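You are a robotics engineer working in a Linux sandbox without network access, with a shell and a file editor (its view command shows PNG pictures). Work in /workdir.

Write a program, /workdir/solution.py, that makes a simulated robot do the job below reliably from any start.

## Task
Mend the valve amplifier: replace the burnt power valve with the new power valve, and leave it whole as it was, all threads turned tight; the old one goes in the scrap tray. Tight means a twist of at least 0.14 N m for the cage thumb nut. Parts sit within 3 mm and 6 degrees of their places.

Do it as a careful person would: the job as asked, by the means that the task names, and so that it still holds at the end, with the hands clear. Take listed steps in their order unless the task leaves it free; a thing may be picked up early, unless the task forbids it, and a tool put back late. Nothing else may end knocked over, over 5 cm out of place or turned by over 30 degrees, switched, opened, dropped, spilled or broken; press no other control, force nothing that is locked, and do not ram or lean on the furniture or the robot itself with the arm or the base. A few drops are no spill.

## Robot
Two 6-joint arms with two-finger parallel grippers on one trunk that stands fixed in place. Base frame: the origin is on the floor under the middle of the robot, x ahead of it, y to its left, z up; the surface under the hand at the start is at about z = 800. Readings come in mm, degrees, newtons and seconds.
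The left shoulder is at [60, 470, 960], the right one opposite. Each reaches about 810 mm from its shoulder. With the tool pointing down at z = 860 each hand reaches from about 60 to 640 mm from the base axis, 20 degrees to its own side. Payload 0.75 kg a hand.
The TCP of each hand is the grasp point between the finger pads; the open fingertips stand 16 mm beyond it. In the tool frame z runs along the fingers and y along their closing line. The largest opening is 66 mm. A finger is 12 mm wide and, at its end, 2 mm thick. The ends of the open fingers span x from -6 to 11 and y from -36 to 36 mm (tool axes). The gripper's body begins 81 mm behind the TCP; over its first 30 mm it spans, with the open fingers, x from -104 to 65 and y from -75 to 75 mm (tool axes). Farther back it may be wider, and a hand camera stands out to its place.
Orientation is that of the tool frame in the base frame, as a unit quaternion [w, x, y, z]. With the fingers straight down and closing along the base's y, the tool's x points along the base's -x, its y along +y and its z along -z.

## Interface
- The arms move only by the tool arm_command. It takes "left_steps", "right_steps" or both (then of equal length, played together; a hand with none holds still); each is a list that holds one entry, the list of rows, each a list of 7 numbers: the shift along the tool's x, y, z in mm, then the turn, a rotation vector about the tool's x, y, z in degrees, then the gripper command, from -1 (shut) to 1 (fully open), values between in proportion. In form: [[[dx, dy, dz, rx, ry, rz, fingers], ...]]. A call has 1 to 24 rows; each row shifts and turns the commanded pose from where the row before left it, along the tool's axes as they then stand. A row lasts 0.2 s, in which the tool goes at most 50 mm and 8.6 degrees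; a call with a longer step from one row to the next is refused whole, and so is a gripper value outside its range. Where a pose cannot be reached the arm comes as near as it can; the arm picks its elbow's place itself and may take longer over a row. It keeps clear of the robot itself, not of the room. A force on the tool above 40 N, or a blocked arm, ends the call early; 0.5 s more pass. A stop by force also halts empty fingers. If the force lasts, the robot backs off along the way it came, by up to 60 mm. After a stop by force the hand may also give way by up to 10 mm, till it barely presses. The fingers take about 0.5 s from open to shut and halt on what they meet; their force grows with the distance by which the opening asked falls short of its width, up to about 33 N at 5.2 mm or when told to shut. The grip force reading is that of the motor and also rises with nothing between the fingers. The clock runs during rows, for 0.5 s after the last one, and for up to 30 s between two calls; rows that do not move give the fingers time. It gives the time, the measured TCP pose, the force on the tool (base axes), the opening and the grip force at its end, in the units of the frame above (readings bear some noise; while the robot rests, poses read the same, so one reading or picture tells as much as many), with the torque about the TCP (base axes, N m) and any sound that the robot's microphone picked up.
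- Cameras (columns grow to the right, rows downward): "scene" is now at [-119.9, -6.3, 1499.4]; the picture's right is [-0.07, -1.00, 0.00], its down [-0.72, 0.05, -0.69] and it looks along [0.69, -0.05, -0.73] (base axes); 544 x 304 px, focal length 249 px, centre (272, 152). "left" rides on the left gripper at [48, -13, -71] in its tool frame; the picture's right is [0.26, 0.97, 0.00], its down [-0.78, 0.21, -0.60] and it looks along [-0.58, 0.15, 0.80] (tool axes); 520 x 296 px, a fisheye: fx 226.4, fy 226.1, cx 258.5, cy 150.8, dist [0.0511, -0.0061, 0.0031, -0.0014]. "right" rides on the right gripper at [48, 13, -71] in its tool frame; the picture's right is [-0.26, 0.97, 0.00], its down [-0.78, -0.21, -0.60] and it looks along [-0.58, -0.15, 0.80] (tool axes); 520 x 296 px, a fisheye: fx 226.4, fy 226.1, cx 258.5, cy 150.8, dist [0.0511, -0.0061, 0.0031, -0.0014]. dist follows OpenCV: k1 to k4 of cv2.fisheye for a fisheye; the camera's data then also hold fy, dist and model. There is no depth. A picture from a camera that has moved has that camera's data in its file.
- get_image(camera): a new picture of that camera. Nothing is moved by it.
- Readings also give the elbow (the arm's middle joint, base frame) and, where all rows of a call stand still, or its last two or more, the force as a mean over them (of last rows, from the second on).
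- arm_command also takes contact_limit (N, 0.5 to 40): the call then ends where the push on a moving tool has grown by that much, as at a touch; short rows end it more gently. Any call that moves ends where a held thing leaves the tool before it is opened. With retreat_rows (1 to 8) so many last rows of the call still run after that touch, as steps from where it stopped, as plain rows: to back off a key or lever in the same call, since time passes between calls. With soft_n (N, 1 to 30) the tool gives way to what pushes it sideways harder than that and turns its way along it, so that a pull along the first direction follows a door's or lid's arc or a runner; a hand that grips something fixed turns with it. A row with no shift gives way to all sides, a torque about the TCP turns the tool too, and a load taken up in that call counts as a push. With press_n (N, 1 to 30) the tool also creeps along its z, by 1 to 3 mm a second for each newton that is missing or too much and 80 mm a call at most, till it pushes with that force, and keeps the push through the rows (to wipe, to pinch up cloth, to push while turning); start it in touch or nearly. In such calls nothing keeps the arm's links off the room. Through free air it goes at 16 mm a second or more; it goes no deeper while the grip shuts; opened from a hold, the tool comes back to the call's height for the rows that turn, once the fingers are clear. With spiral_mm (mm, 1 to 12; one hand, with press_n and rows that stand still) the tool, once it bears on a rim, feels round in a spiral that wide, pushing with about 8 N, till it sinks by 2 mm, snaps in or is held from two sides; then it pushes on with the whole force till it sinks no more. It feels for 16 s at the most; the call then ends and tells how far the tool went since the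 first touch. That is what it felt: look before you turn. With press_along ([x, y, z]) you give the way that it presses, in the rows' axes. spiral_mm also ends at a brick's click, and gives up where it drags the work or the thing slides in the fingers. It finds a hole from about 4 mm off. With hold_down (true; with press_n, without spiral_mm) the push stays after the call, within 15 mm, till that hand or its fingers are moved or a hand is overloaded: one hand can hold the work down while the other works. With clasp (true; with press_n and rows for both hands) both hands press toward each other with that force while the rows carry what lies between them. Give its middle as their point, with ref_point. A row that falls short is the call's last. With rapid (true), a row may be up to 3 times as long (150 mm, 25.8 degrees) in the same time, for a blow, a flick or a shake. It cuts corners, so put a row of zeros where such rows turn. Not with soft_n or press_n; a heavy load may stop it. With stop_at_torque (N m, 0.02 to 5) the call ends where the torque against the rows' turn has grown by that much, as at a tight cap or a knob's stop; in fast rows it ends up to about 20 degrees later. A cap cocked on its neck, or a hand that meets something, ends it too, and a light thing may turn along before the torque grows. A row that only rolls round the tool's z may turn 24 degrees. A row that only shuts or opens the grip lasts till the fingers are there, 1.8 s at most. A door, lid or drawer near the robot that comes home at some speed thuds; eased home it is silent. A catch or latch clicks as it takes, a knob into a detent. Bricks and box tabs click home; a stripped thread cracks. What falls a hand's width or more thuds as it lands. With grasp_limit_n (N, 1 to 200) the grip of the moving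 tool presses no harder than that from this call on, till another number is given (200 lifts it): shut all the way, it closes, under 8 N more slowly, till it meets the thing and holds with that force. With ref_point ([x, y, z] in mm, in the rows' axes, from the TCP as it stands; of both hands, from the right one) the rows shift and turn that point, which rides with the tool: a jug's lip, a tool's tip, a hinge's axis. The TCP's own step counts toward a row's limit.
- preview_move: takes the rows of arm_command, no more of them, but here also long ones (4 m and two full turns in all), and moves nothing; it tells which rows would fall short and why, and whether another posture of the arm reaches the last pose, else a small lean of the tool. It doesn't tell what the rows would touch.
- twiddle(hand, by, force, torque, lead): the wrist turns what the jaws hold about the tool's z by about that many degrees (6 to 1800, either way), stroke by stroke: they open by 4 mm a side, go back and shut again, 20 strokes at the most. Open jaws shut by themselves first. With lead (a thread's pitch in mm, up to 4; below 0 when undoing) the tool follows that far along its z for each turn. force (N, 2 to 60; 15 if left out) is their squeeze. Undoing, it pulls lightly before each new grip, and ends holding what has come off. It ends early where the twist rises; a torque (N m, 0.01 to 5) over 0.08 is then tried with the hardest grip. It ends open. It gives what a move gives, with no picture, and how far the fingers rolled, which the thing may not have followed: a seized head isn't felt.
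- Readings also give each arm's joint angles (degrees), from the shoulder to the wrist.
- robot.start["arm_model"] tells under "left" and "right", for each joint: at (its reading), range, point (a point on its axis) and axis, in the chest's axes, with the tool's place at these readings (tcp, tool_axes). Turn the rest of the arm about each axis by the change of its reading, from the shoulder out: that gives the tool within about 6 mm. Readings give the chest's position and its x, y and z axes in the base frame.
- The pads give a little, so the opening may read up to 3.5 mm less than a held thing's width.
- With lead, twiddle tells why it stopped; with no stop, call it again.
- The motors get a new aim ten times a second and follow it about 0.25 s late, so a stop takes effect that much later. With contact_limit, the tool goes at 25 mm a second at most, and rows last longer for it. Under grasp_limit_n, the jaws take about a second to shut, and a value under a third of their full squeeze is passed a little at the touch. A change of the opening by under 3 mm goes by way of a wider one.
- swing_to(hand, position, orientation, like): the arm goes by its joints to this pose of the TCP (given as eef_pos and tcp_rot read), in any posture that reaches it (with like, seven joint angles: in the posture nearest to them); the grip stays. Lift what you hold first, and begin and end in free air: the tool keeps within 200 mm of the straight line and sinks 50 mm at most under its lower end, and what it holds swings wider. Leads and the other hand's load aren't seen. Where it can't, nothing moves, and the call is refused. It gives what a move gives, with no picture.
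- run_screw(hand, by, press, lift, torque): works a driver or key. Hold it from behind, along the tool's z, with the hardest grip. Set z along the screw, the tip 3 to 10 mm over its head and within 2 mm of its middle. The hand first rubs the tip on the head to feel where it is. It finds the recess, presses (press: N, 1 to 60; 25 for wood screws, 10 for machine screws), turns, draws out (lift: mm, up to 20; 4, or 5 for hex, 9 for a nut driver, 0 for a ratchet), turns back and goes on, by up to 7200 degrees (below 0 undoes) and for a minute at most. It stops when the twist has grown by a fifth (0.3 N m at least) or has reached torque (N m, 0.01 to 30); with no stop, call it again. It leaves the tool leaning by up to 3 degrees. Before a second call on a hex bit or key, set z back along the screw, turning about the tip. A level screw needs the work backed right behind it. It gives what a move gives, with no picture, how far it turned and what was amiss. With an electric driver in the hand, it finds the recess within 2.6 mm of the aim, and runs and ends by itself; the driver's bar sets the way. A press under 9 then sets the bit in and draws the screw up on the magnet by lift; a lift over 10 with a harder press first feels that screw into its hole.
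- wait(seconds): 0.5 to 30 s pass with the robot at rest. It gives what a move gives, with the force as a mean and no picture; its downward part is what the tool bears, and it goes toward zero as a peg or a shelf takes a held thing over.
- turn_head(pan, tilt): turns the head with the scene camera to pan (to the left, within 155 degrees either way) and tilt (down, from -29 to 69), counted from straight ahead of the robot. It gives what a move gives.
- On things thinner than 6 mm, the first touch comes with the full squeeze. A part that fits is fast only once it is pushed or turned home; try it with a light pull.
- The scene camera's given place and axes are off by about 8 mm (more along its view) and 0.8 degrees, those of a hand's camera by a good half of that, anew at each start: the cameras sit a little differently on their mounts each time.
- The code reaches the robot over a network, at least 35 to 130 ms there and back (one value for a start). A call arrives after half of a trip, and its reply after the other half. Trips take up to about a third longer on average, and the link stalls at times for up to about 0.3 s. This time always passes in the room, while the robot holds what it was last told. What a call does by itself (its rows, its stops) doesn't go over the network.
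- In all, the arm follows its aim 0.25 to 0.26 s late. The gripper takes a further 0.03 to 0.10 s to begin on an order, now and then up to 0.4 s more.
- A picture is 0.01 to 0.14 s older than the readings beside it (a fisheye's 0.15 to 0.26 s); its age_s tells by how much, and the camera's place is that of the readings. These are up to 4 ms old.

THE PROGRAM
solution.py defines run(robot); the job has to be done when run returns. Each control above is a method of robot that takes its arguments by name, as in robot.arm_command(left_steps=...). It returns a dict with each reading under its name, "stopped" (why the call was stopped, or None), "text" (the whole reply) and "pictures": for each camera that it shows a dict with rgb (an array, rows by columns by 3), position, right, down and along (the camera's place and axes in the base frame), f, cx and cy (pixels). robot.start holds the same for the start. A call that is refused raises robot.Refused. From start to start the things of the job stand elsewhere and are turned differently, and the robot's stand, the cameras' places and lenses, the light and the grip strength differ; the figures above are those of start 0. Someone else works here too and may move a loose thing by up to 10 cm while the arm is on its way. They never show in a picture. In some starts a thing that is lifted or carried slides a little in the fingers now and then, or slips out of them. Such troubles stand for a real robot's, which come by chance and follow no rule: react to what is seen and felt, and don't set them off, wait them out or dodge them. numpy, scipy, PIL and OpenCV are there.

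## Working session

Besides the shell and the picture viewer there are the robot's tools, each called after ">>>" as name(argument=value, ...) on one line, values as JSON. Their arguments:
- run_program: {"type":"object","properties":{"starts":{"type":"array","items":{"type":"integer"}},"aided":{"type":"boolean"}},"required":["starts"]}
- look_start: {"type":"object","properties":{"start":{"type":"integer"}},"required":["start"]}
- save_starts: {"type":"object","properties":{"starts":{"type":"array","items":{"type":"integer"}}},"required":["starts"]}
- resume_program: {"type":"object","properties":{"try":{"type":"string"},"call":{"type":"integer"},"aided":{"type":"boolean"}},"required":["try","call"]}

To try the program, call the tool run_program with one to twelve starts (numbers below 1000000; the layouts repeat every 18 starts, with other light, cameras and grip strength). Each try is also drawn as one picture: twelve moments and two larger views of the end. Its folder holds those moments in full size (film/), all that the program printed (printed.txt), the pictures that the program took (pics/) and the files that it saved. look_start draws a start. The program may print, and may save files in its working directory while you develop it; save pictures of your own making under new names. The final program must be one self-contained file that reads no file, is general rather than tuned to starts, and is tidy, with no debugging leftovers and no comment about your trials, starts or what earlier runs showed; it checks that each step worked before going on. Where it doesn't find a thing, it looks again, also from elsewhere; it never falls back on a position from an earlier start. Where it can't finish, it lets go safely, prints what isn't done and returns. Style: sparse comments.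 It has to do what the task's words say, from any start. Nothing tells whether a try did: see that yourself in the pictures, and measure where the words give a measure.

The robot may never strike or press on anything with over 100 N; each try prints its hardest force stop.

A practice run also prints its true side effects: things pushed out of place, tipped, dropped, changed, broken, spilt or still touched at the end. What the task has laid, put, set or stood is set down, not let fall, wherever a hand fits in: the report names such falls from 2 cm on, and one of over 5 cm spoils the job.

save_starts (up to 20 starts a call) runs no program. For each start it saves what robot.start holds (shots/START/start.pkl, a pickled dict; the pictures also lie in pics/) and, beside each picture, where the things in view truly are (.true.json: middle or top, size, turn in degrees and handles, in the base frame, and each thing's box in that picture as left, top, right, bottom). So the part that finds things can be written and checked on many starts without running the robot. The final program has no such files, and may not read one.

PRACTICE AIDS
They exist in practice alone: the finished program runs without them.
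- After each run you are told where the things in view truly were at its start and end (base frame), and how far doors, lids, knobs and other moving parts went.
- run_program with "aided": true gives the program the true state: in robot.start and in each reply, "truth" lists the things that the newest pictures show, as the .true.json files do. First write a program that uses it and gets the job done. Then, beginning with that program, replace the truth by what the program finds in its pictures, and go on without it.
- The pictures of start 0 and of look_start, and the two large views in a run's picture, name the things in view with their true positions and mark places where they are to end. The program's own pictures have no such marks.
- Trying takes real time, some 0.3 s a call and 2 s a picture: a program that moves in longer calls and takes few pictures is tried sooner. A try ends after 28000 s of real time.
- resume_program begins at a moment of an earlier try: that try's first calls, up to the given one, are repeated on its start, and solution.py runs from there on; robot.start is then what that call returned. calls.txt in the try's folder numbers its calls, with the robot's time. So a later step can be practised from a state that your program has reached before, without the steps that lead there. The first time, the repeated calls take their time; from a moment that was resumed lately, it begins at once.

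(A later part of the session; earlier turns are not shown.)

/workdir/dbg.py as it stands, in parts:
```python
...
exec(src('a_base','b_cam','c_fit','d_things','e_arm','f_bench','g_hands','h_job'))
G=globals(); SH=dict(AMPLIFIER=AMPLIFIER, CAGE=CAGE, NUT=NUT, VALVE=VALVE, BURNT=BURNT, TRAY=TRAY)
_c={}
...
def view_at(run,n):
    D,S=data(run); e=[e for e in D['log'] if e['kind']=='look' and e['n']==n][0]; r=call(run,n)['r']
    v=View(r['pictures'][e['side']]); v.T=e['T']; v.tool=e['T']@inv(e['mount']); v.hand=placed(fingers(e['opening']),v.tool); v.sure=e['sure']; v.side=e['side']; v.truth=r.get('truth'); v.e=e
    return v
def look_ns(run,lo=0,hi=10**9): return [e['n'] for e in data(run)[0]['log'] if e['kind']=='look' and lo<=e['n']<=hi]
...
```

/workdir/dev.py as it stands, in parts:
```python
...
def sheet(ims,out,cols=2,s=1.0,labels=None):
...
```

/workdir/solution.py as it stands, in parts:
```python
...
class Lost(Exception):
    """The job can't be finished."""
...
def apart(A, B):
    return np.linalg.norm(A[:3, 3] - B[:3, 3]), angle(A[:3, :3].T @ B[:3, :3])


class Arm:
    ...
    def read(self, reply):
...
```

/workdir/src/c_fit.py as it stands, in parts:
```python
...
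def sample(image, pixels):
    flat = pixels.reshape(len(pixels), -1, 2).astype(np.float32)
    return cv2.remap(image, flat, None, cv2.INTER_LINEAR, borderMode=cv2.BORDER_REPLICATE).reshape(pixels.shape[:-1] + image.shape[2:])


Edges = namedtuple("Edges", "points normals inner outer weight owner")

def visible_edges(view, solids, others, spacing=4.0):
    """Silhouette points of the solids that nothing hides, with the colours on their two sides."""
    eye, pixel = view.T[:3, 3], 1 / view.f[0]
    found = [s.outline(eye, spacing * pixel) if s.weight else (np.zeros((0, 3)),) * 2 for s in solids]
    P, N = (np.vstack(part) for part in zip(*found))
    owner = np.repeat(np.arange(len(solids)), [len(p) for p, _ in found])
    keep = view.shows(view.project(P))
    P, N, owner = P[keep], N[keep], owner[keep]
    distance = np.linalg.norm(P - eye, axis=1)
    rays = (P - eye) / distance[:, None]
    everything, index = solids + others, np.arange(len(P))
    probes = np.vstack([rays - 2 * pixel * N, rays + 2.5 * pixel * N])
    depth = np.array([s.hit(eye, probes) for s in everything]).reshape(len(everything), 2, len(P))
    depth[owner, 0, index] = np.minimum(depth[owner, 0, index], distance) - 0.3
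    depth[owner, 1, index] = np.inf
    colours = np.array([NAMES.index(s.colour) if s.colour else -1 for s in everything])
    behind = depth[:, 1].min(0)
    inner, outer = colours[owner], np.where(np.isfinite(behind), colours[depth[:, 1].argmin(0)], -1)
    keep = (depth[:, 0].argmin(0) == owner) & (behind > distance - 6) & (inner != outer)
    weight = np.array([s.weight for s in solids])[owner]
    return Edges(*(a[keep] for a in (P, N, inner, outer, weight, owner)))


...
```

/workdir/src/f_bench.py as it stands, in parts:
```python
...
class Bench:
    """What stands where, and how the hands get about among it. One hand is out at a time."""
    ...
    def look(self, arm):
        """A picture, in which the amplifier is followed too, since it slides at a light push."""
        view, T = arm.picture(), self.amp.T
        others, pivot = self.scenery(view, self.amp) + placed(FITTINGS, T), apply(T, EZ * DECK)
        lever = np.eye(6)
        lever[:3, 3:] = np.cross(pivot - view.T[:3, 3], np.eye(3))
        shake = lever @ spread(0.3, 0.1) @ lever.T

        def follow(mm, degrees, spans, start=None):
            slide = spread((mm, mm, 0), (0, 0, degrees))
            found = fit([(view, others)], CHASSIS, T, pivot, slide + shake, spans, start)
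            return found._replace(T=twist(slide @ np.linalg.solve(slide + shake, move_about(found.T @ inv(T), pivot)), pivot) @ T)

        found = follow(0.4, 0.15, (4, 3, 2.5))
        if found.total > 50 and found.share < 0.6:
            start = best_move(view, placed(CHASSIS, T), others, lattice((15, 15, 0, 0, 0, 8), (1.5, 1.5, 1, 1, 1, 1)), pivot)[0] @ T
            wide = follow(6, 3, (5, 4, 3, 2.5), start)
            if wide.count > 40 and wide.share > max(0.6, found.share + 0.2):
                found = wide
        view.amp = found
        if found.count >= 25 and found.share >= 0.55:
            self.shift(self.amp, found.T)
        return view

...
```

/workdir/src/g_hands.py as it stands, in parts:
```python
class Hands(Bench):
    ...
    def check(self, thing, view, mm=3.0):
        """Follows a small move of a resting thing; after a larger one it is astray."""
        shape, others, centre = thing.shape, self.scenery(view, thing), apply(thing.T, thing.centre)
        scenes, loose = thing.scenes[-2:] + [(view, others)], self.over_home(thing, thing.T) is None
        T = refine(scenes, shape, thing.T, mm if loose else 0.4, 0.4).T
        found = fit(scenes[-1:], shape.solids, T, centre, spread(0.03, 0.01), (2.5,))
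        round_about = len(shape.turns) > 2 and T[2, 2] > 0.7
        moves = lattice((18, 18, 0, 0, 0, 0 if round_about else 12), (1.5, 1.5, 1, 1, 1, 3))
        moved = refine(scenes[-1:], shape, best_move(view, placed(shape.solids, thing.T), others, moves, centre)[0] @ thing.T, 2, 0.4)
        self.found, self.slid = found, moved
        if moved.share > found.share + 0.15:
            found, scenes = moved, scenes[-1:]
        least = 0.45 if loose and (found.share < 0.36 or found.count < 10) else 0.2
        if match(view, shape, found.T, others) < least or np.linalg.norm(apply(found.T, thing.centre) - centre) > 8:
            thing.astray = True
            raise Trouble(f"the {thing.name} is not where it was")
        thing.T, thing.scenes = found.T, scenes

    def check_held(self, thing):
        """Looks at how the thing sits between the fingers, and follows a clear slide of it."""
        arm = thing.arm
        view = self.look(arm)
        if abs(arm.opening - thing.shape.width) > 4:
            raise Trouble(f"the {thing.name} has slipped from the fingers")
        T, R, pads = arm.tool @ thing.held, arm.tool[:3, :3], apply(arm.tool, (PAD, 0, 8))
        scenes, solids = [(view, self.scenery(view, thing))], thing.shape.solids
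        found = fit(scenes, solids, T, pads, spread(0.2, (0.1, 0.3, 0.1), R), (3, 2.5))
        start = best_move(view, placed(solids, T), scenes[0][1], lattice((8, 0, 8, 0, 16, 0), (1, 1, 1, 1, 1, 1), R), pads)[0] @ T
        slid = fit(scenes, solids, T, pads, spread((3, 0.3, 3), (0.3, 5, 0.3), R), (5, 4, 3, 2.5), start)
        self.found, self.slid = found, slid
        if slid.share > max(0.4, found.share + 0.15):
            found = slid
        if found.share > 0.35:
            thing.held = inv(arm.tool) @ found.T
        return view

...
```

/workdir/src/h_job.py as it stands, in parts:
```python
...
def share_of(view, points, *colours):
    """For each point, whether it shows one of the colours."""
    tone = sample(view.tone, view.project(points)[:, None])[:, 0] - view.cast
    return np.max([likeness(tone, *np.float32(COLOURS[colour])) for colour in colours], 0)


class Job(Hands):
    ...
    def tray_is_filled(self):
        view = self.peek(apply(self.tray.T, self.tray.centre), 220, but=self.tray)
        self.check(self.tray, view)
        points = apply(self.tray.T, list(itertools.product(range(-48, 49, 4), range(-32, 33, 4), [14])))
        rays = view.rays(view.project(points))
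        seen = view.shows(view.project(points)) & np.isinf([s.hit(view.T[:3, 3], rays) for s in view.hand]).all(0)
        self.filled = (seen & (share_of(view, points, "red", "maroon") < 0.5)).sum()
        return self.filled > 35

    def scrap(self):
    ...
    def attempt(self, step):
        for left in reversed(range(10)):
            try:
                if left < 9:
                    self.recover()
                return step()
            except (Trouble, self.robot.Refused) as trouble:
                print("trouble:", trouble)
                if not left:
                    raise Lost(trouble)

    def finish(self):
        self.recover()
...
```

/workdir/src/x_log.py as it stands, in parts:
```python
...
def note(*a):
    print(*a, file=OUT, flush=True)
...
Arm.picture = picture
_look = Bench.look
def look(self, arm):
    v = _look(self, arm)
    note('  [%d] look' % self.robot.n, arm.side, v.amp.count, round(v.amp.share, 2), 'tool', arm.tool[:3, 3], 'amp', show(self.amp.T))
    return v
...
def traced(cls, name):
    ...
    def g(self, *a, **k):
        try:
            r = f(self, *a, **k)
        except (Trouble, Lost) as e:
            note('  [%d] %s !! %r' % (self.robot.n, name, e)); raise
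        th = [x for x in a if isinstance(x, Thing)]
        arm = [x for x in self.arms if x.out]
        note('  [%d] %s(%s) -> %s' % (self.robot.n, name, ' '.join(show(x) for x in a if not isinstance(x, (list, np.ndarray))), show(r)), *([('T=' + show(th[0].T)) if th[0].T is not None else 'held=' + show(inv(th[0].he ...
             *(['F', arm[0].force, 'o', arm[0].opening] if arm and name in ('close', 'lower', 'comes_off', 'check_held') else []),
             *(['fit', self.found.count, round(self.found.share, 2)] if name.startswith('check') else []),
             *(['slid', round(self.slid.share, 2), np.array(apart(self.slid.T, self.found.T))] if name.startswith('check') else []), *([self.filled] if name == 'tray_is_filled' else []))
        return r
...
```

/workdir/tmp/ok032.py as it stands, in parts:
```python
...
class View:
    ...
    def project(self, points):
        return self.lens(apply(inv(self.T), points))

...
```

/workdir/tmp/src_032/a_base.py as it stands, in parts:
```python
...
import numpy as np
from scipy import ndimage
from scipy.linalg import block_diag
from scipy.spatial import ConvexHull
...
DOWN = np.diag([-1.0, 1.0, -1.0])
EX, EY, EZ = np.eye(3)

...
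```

>>> resume_program(try="045_start720", call=58)

```text
start 720: the program ran to its end; ended at 185 s after 12 calls; force stops 0; side effects: none; picture: runs/048_start720/film.png
truly, at the start (base frame, mm): valve cage middle [355.0, 80.0, 900.0], turned -90.0 degrees; power valve middle [355.0, 107.0, 895.0], turned -90.0 degrees; power valve middle [490.0, -143.0, 839.0], turned 159.0 degrees; cage thumb nut middle [355.0, 168.0, 864.0], turned -90.0 degrees; cage thumb nut middle [355.0, -8.0, 864.0], turned -90.0 degrees; burnt power valve middle [355.0, 53.0, 895.0], turned -90.0 degrees; scrap tray top [352.0, -142.0, 813.0], turned 121.0 degrees; scrap tray middle [352.0, -142.0, 821.0], turned 121.0 degrees; valve amplifier middle [375.0, 80.0, 854.0], turned -90.0 degrees; amplifier service board middle [360.0, 80.0, 812.0], turned -90.0 degrees; guitar bridge middle [530.0, -25.0, 806.0], turned -90.0 degrees; pick punch lever middle [553.0, -250.0, 880.0], turned to -0.0 degrees (shut 0.0, open 10.0); plastic card middle [540.0, -140.0, 801.0], turned -89.0 degrees; brass slide middle [600.0, -25.0, 825.0], turned -90.0 degrees; pickup bobbin middle [525.0, 90.0, 807.0], turned -87.0 degrees; cell tester middle [550.0, 230.0, 814.0], turned -90.0 degrees
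truly, at the end (base frame, mm): valve cage middle [355.0, 80.0, 900.0], turned -90.0 degrees; power valve middle [355.0, 107.0, 895.0], turned -90.0 degrees; power valve middle [490.0, -143.0, 839.0], turned 159.0 degrees; cage thumb nut middle [355.0, 168.0, 864.0], turned -90.0 degrees; cage thumb nut middle [355.0, -8.0, 864.0], turned -90.0 degrees; burnt power valve middle [355.0, 53.0, 895.0], turned -90.0 degrees; scrap tray top [352.0, -142.0, 813.0], turned 121.0 degrees; amplifier leaflet middle [360.0, 581.0, 933.0], turned -92.0 degrees; scrap tray middle [352.0, -142.0, 821.0], turned 121.0 degrees; pick punch lever middle [553.0, -250.0, 880.0], turned to -0.0 degrees (shut 0.0, open 10.0); valve amplifier middle [375.0, 80.0, 854.0], turned -90.0 degrees; jack plug middle [518.0, 390.0, 807.0], turned -90.0 degrees; jack plug middle [518.0, 350.0, 807.0], turned -90.0 degrees
truly, parts that move: pick punch lever turns from 0 (shut) to 10 (open) degrees: -0 at the start, -0 to -0 on the way, -0 at the end
```

```bash
cd /workdir; rm -f resume.json; export OMP_NUM_THREADS=1; cat runs/048_start720/notes.txt | cut -c1-150; python3 - <<'E'
from dbg import *
r='048_start720'
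u,v_=np.meshgrid(np.linspace(0,1,900),np.linspace(0,1,640))
P=np.stack([85-180*v_,730-440*u,1062-258*v_],-1)
ims=[]
for n in look_ns(r):
    v=view_at(r,n); ims.append(sample(v.rgb,v.project(P)).astype(np.uint8))
sheet(ims,'a.png',2,0.85)
E
```

```text
  [61] look left 0 0.0 tool [-118.7   412.05 1017.41] amp T[0. 0. 0.]/[0. 0. 0.]
  [63] look left 0 0.0 tool [-113.43  579.44 1020.35] amp T[0. 0. 0.]/[0. 0. 0.]
  [65] look left 0 0.0 tool [ -82.33  517.89 1073.17] amp T[0. 0. 0.]/[0. 0. 0.]
  [67] look left 0 0.0 tool [-152.05  517.09  971.23] amp T[0. 0. 0.]/[0. 0. 0.]
  [69] recover() -> None
calls 70 cpu 11.813448357 clock 185.0
```

View /workdir/tmp/a.png

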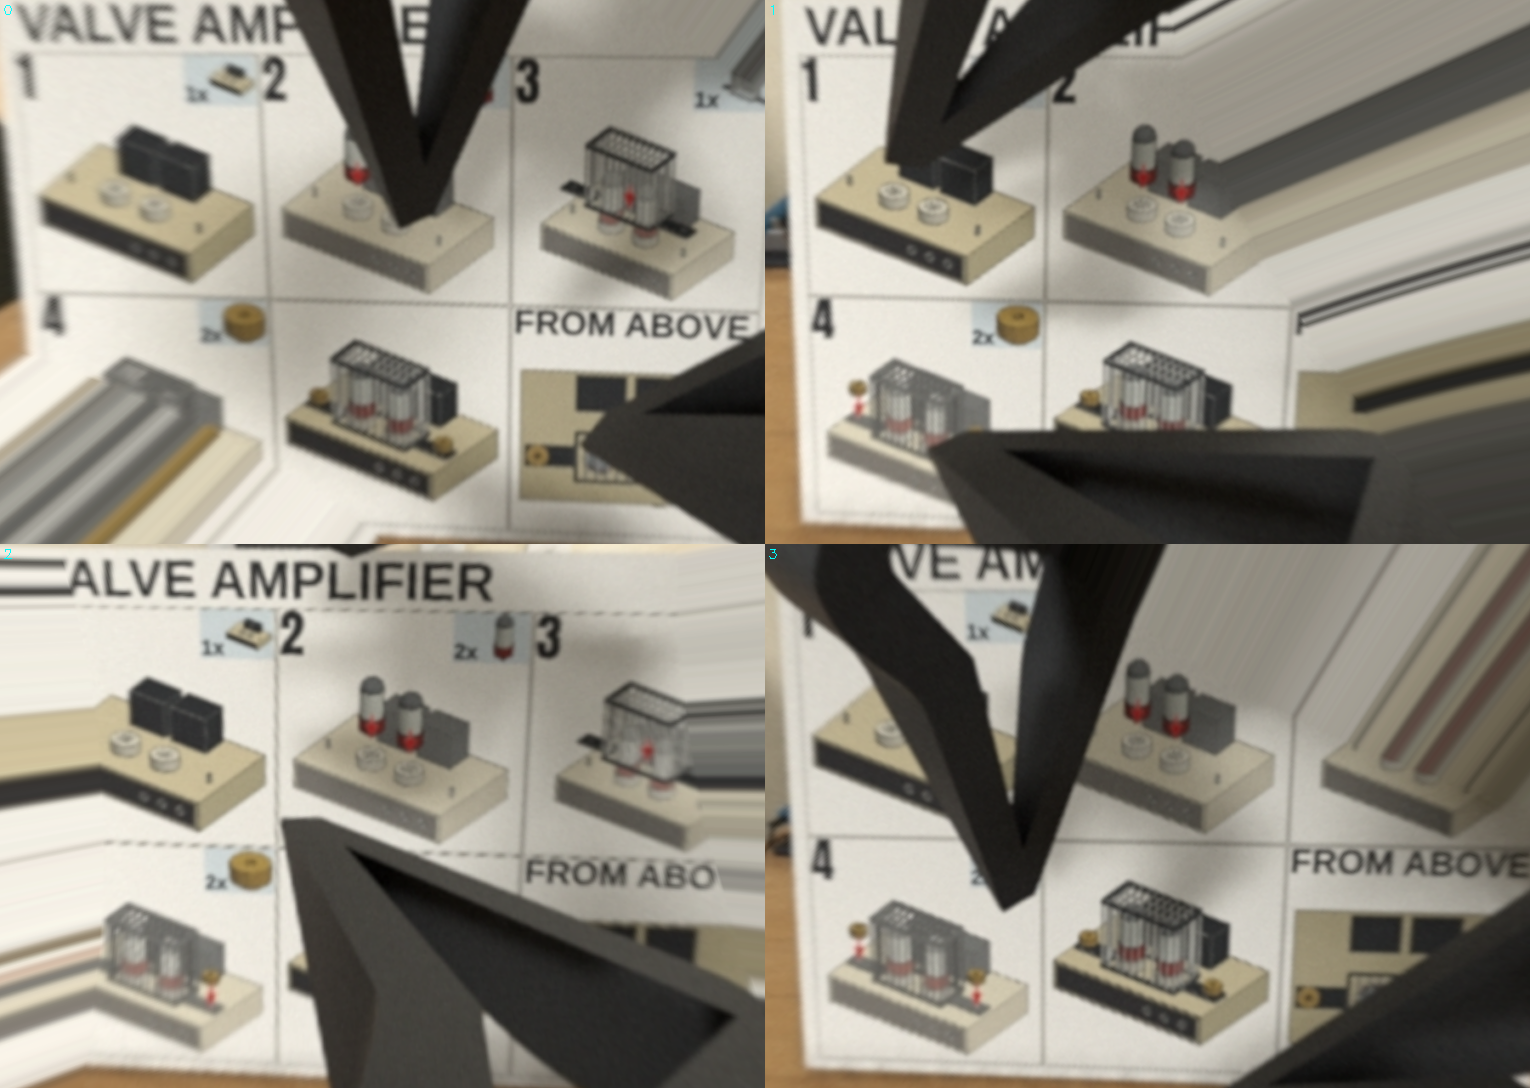

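```bash
cd /workdir; python3 - <<'E'
def sub(p,*pairs):
    s=open(p).read()
    for a,b in pairs:
        assert a in s,(p,a)
        s=s.replace(a,b)
    open(p,'w').write(s)
sub('src/g_hands.py',("        self.found, self.slid = found, moved\n",""),("        self.found, self.slid = found, slid\n",""))
sub('src/f_bench.py',("        view.amp = found\n",""))
sub('src/h_job.py',("""        self.filled = (seen & (share_of(view, points, "red", "maroon") < 0.5)).sum()
        return self.filled > 35
""","""        return (seen & (share_of(view, points, "red", "maroon") < 0.5)).sum() > 35
"""),("""                print("trouble:", trouble)
                if not left:
                    raise Lost(trouble)
""","""                if not left:
                    raise Lost(trouble)
                print(f"Trying again, as {trouble}.")
"""))
sub('src/x_log.py',
("_look = Bench.look\n","""FITS, MATCH = [], [0]
_fit, _match = fit, match
def fit(*a, **k):
    FITS.append(_fit(*a, **k)); del FITS[:-20]; return FITS[-1]
def match(*a):
    k = FITS[:]; MATCH[0] = _match(*a); FITS[:] = k; return MATCH[0]
_look = Bench.look
"""),
("v.amp.count, round(v.amp.share, 2)","FITS[-1].count, round(FITS[-1].share, 2)"),
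("""             *(['fit', self.found.count, round(self.found.share, 2)] if name.startswith('check') else []),
             *(['slid', round(self.slid.share, 2), np.array(apart(self.slid.T, self.found.T))] if name.startswith('check') else []), *([self.filled] if name == 'tray_is_filled' else []))""",
"""             *(['fit', FITS[-2].count, round(FITS[-2].share, 2), 'slid', round(FITS[-1].share, 2), np.array(apart(FITS[-1].T, FITS[-2].T))] if name.startswith('check') else []),
             *(['m', round(MATCH[0], 2)] if name == 'check' else []))"""),
("note('  [%d] %s !! %r' % (self.robot.n, name, e)); raise","note('  [%d] %s !! %r' % (self.robot.n, name, e), *(['m', round(MATCH[0], 2), [round(f.share, 2) for f in FITS[-2:]]] if name == 'check' else [])); raise"))
E
./build.sh f_bench g_hands h_job; python3 - <<'E'
import ast,re,collections
s=open('/workdir/solution.py').read(); t=ast.parse(s)
names=collections.Counter(re.findall(r'[A-Za-z_]\w*',s))
print([n for n,c in names.items() if c==1 and any(isinstance(x,(ast.FunctionDef,ast.ClassDef)) and x.name==n or isinstance(x,ast.Name) and x.id==n and isinstance(x.ctx,ast.Store) or isinstance(x,ast.Attribute) and x.attr==n and isinstance(x.ctx,ast.Store) or isinstance(x,ast.arg) and x.arg==n or isinstance(x,ast.alias) and x.name==n for x in ast.walk(t))])
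L=s.split('\n'); print(len(L), collections.Counter(len(l)//10*10 for l in L if len(l)>=120))
for c in "blue cream wood dark shade grey steel brass red maroon smoke white".split(): print(c,s.count('"%s"'%c),end='; ')
# unused locals
for f in ast.walk(t):
    if isinstance(f,ast.FunctionDef):
        st={x.id for x in ast.walk(f) if isinstance(x,ast.Name) and isinstance(x.ctx,ast.Store)}|{a.arg for a in f.args.args}
        ld={x.id for x in ast.walk(f) if isinstance(x,ast.Name) and isinstance(x.ctx,ast.Load)}
        if st-ld-{'_','self'}: print('\n',f.name,st-ld-{'_','self'})
E
python3 -m pyflakes solution.py 2>&1 | head; python3 -m black --version 2>&1 | head -1; grep -n "\.owner\|\.total\|\.reply\|nominal_stand\|\.cov" solution.py | cut -c1-140
```

```text
['numpy', 'ndimage', 'EX', 'run']
1562 Counter({120: 35, 130: 18, 140: 2, 150: 1})
blue 3; cream 3; wood 3; dark 12; shade 2; grey 4; steel 2; brass 3; red 7; maroon 3; smoke 2; white 2; 
python3.13: No module named pyflakes
python3.13: No module named black
662:        self.nominal_stand = np.eye(4)
663:        self.errors, self.cov = np.zeros(18), self.DOUBT
676:        self.reply, self.heard = reply, self.heard + str(reply.get("heard") or "")
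679:        return twist(errors[6:12], EZ * DECK) @ self.nominal_stand
732:            if self.reply["stopped"] or "out of reach" in self.reply["text"]:
734:                raise Trouble(f"the {self.side} hand was stopped: {self.reply['stopped'] or 'out of reach'}")
786:        S = J @ self.cov @ J.T + spread(0.1, 0.03)
791:        K = self.cov @ J.T @ np.linalg.inv(S)
793:        self.cov = self.cov - K @ (S - found.cov) @ K.T
943:        if found.total > 50 and found.share < 0.6:
1057:        arm.cov = arm.DOUBT
1328:            arm.nominal_stand = inv(T)
```

```bash
cd /workdir; python3 - <<'E'
def sub(p,*pairs):
    s=open(p).read()
    for a,b in pairs:
        assert a in s,(p,a)
        s=s.replace(a,b)
    open(p,'w').write(s)
sub('src/a_base.py',("from scipy import ndimage\n",""),("EX, EY, EZ = np.eye(3)","EY, EZ = np.eye(3)[1:]"))
sub('src/c_fit.py',('"points normals inner outer weight owner"','"points normals inner outer weight"'),("(P, N, inner, outer, weight, owner)","(P, N, inner, outer, weight)"))
sub('dbg.py',("G=globals();","EX=np.eye(3)[0]; G=globals();"))
E
grep -n "owner" dev.py dbg.py | head; ./build.sh f_bench g_hands h_job x_log; ls resume.json
```

```text
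ls: cannot access 'resume.json': No such file or directory
```

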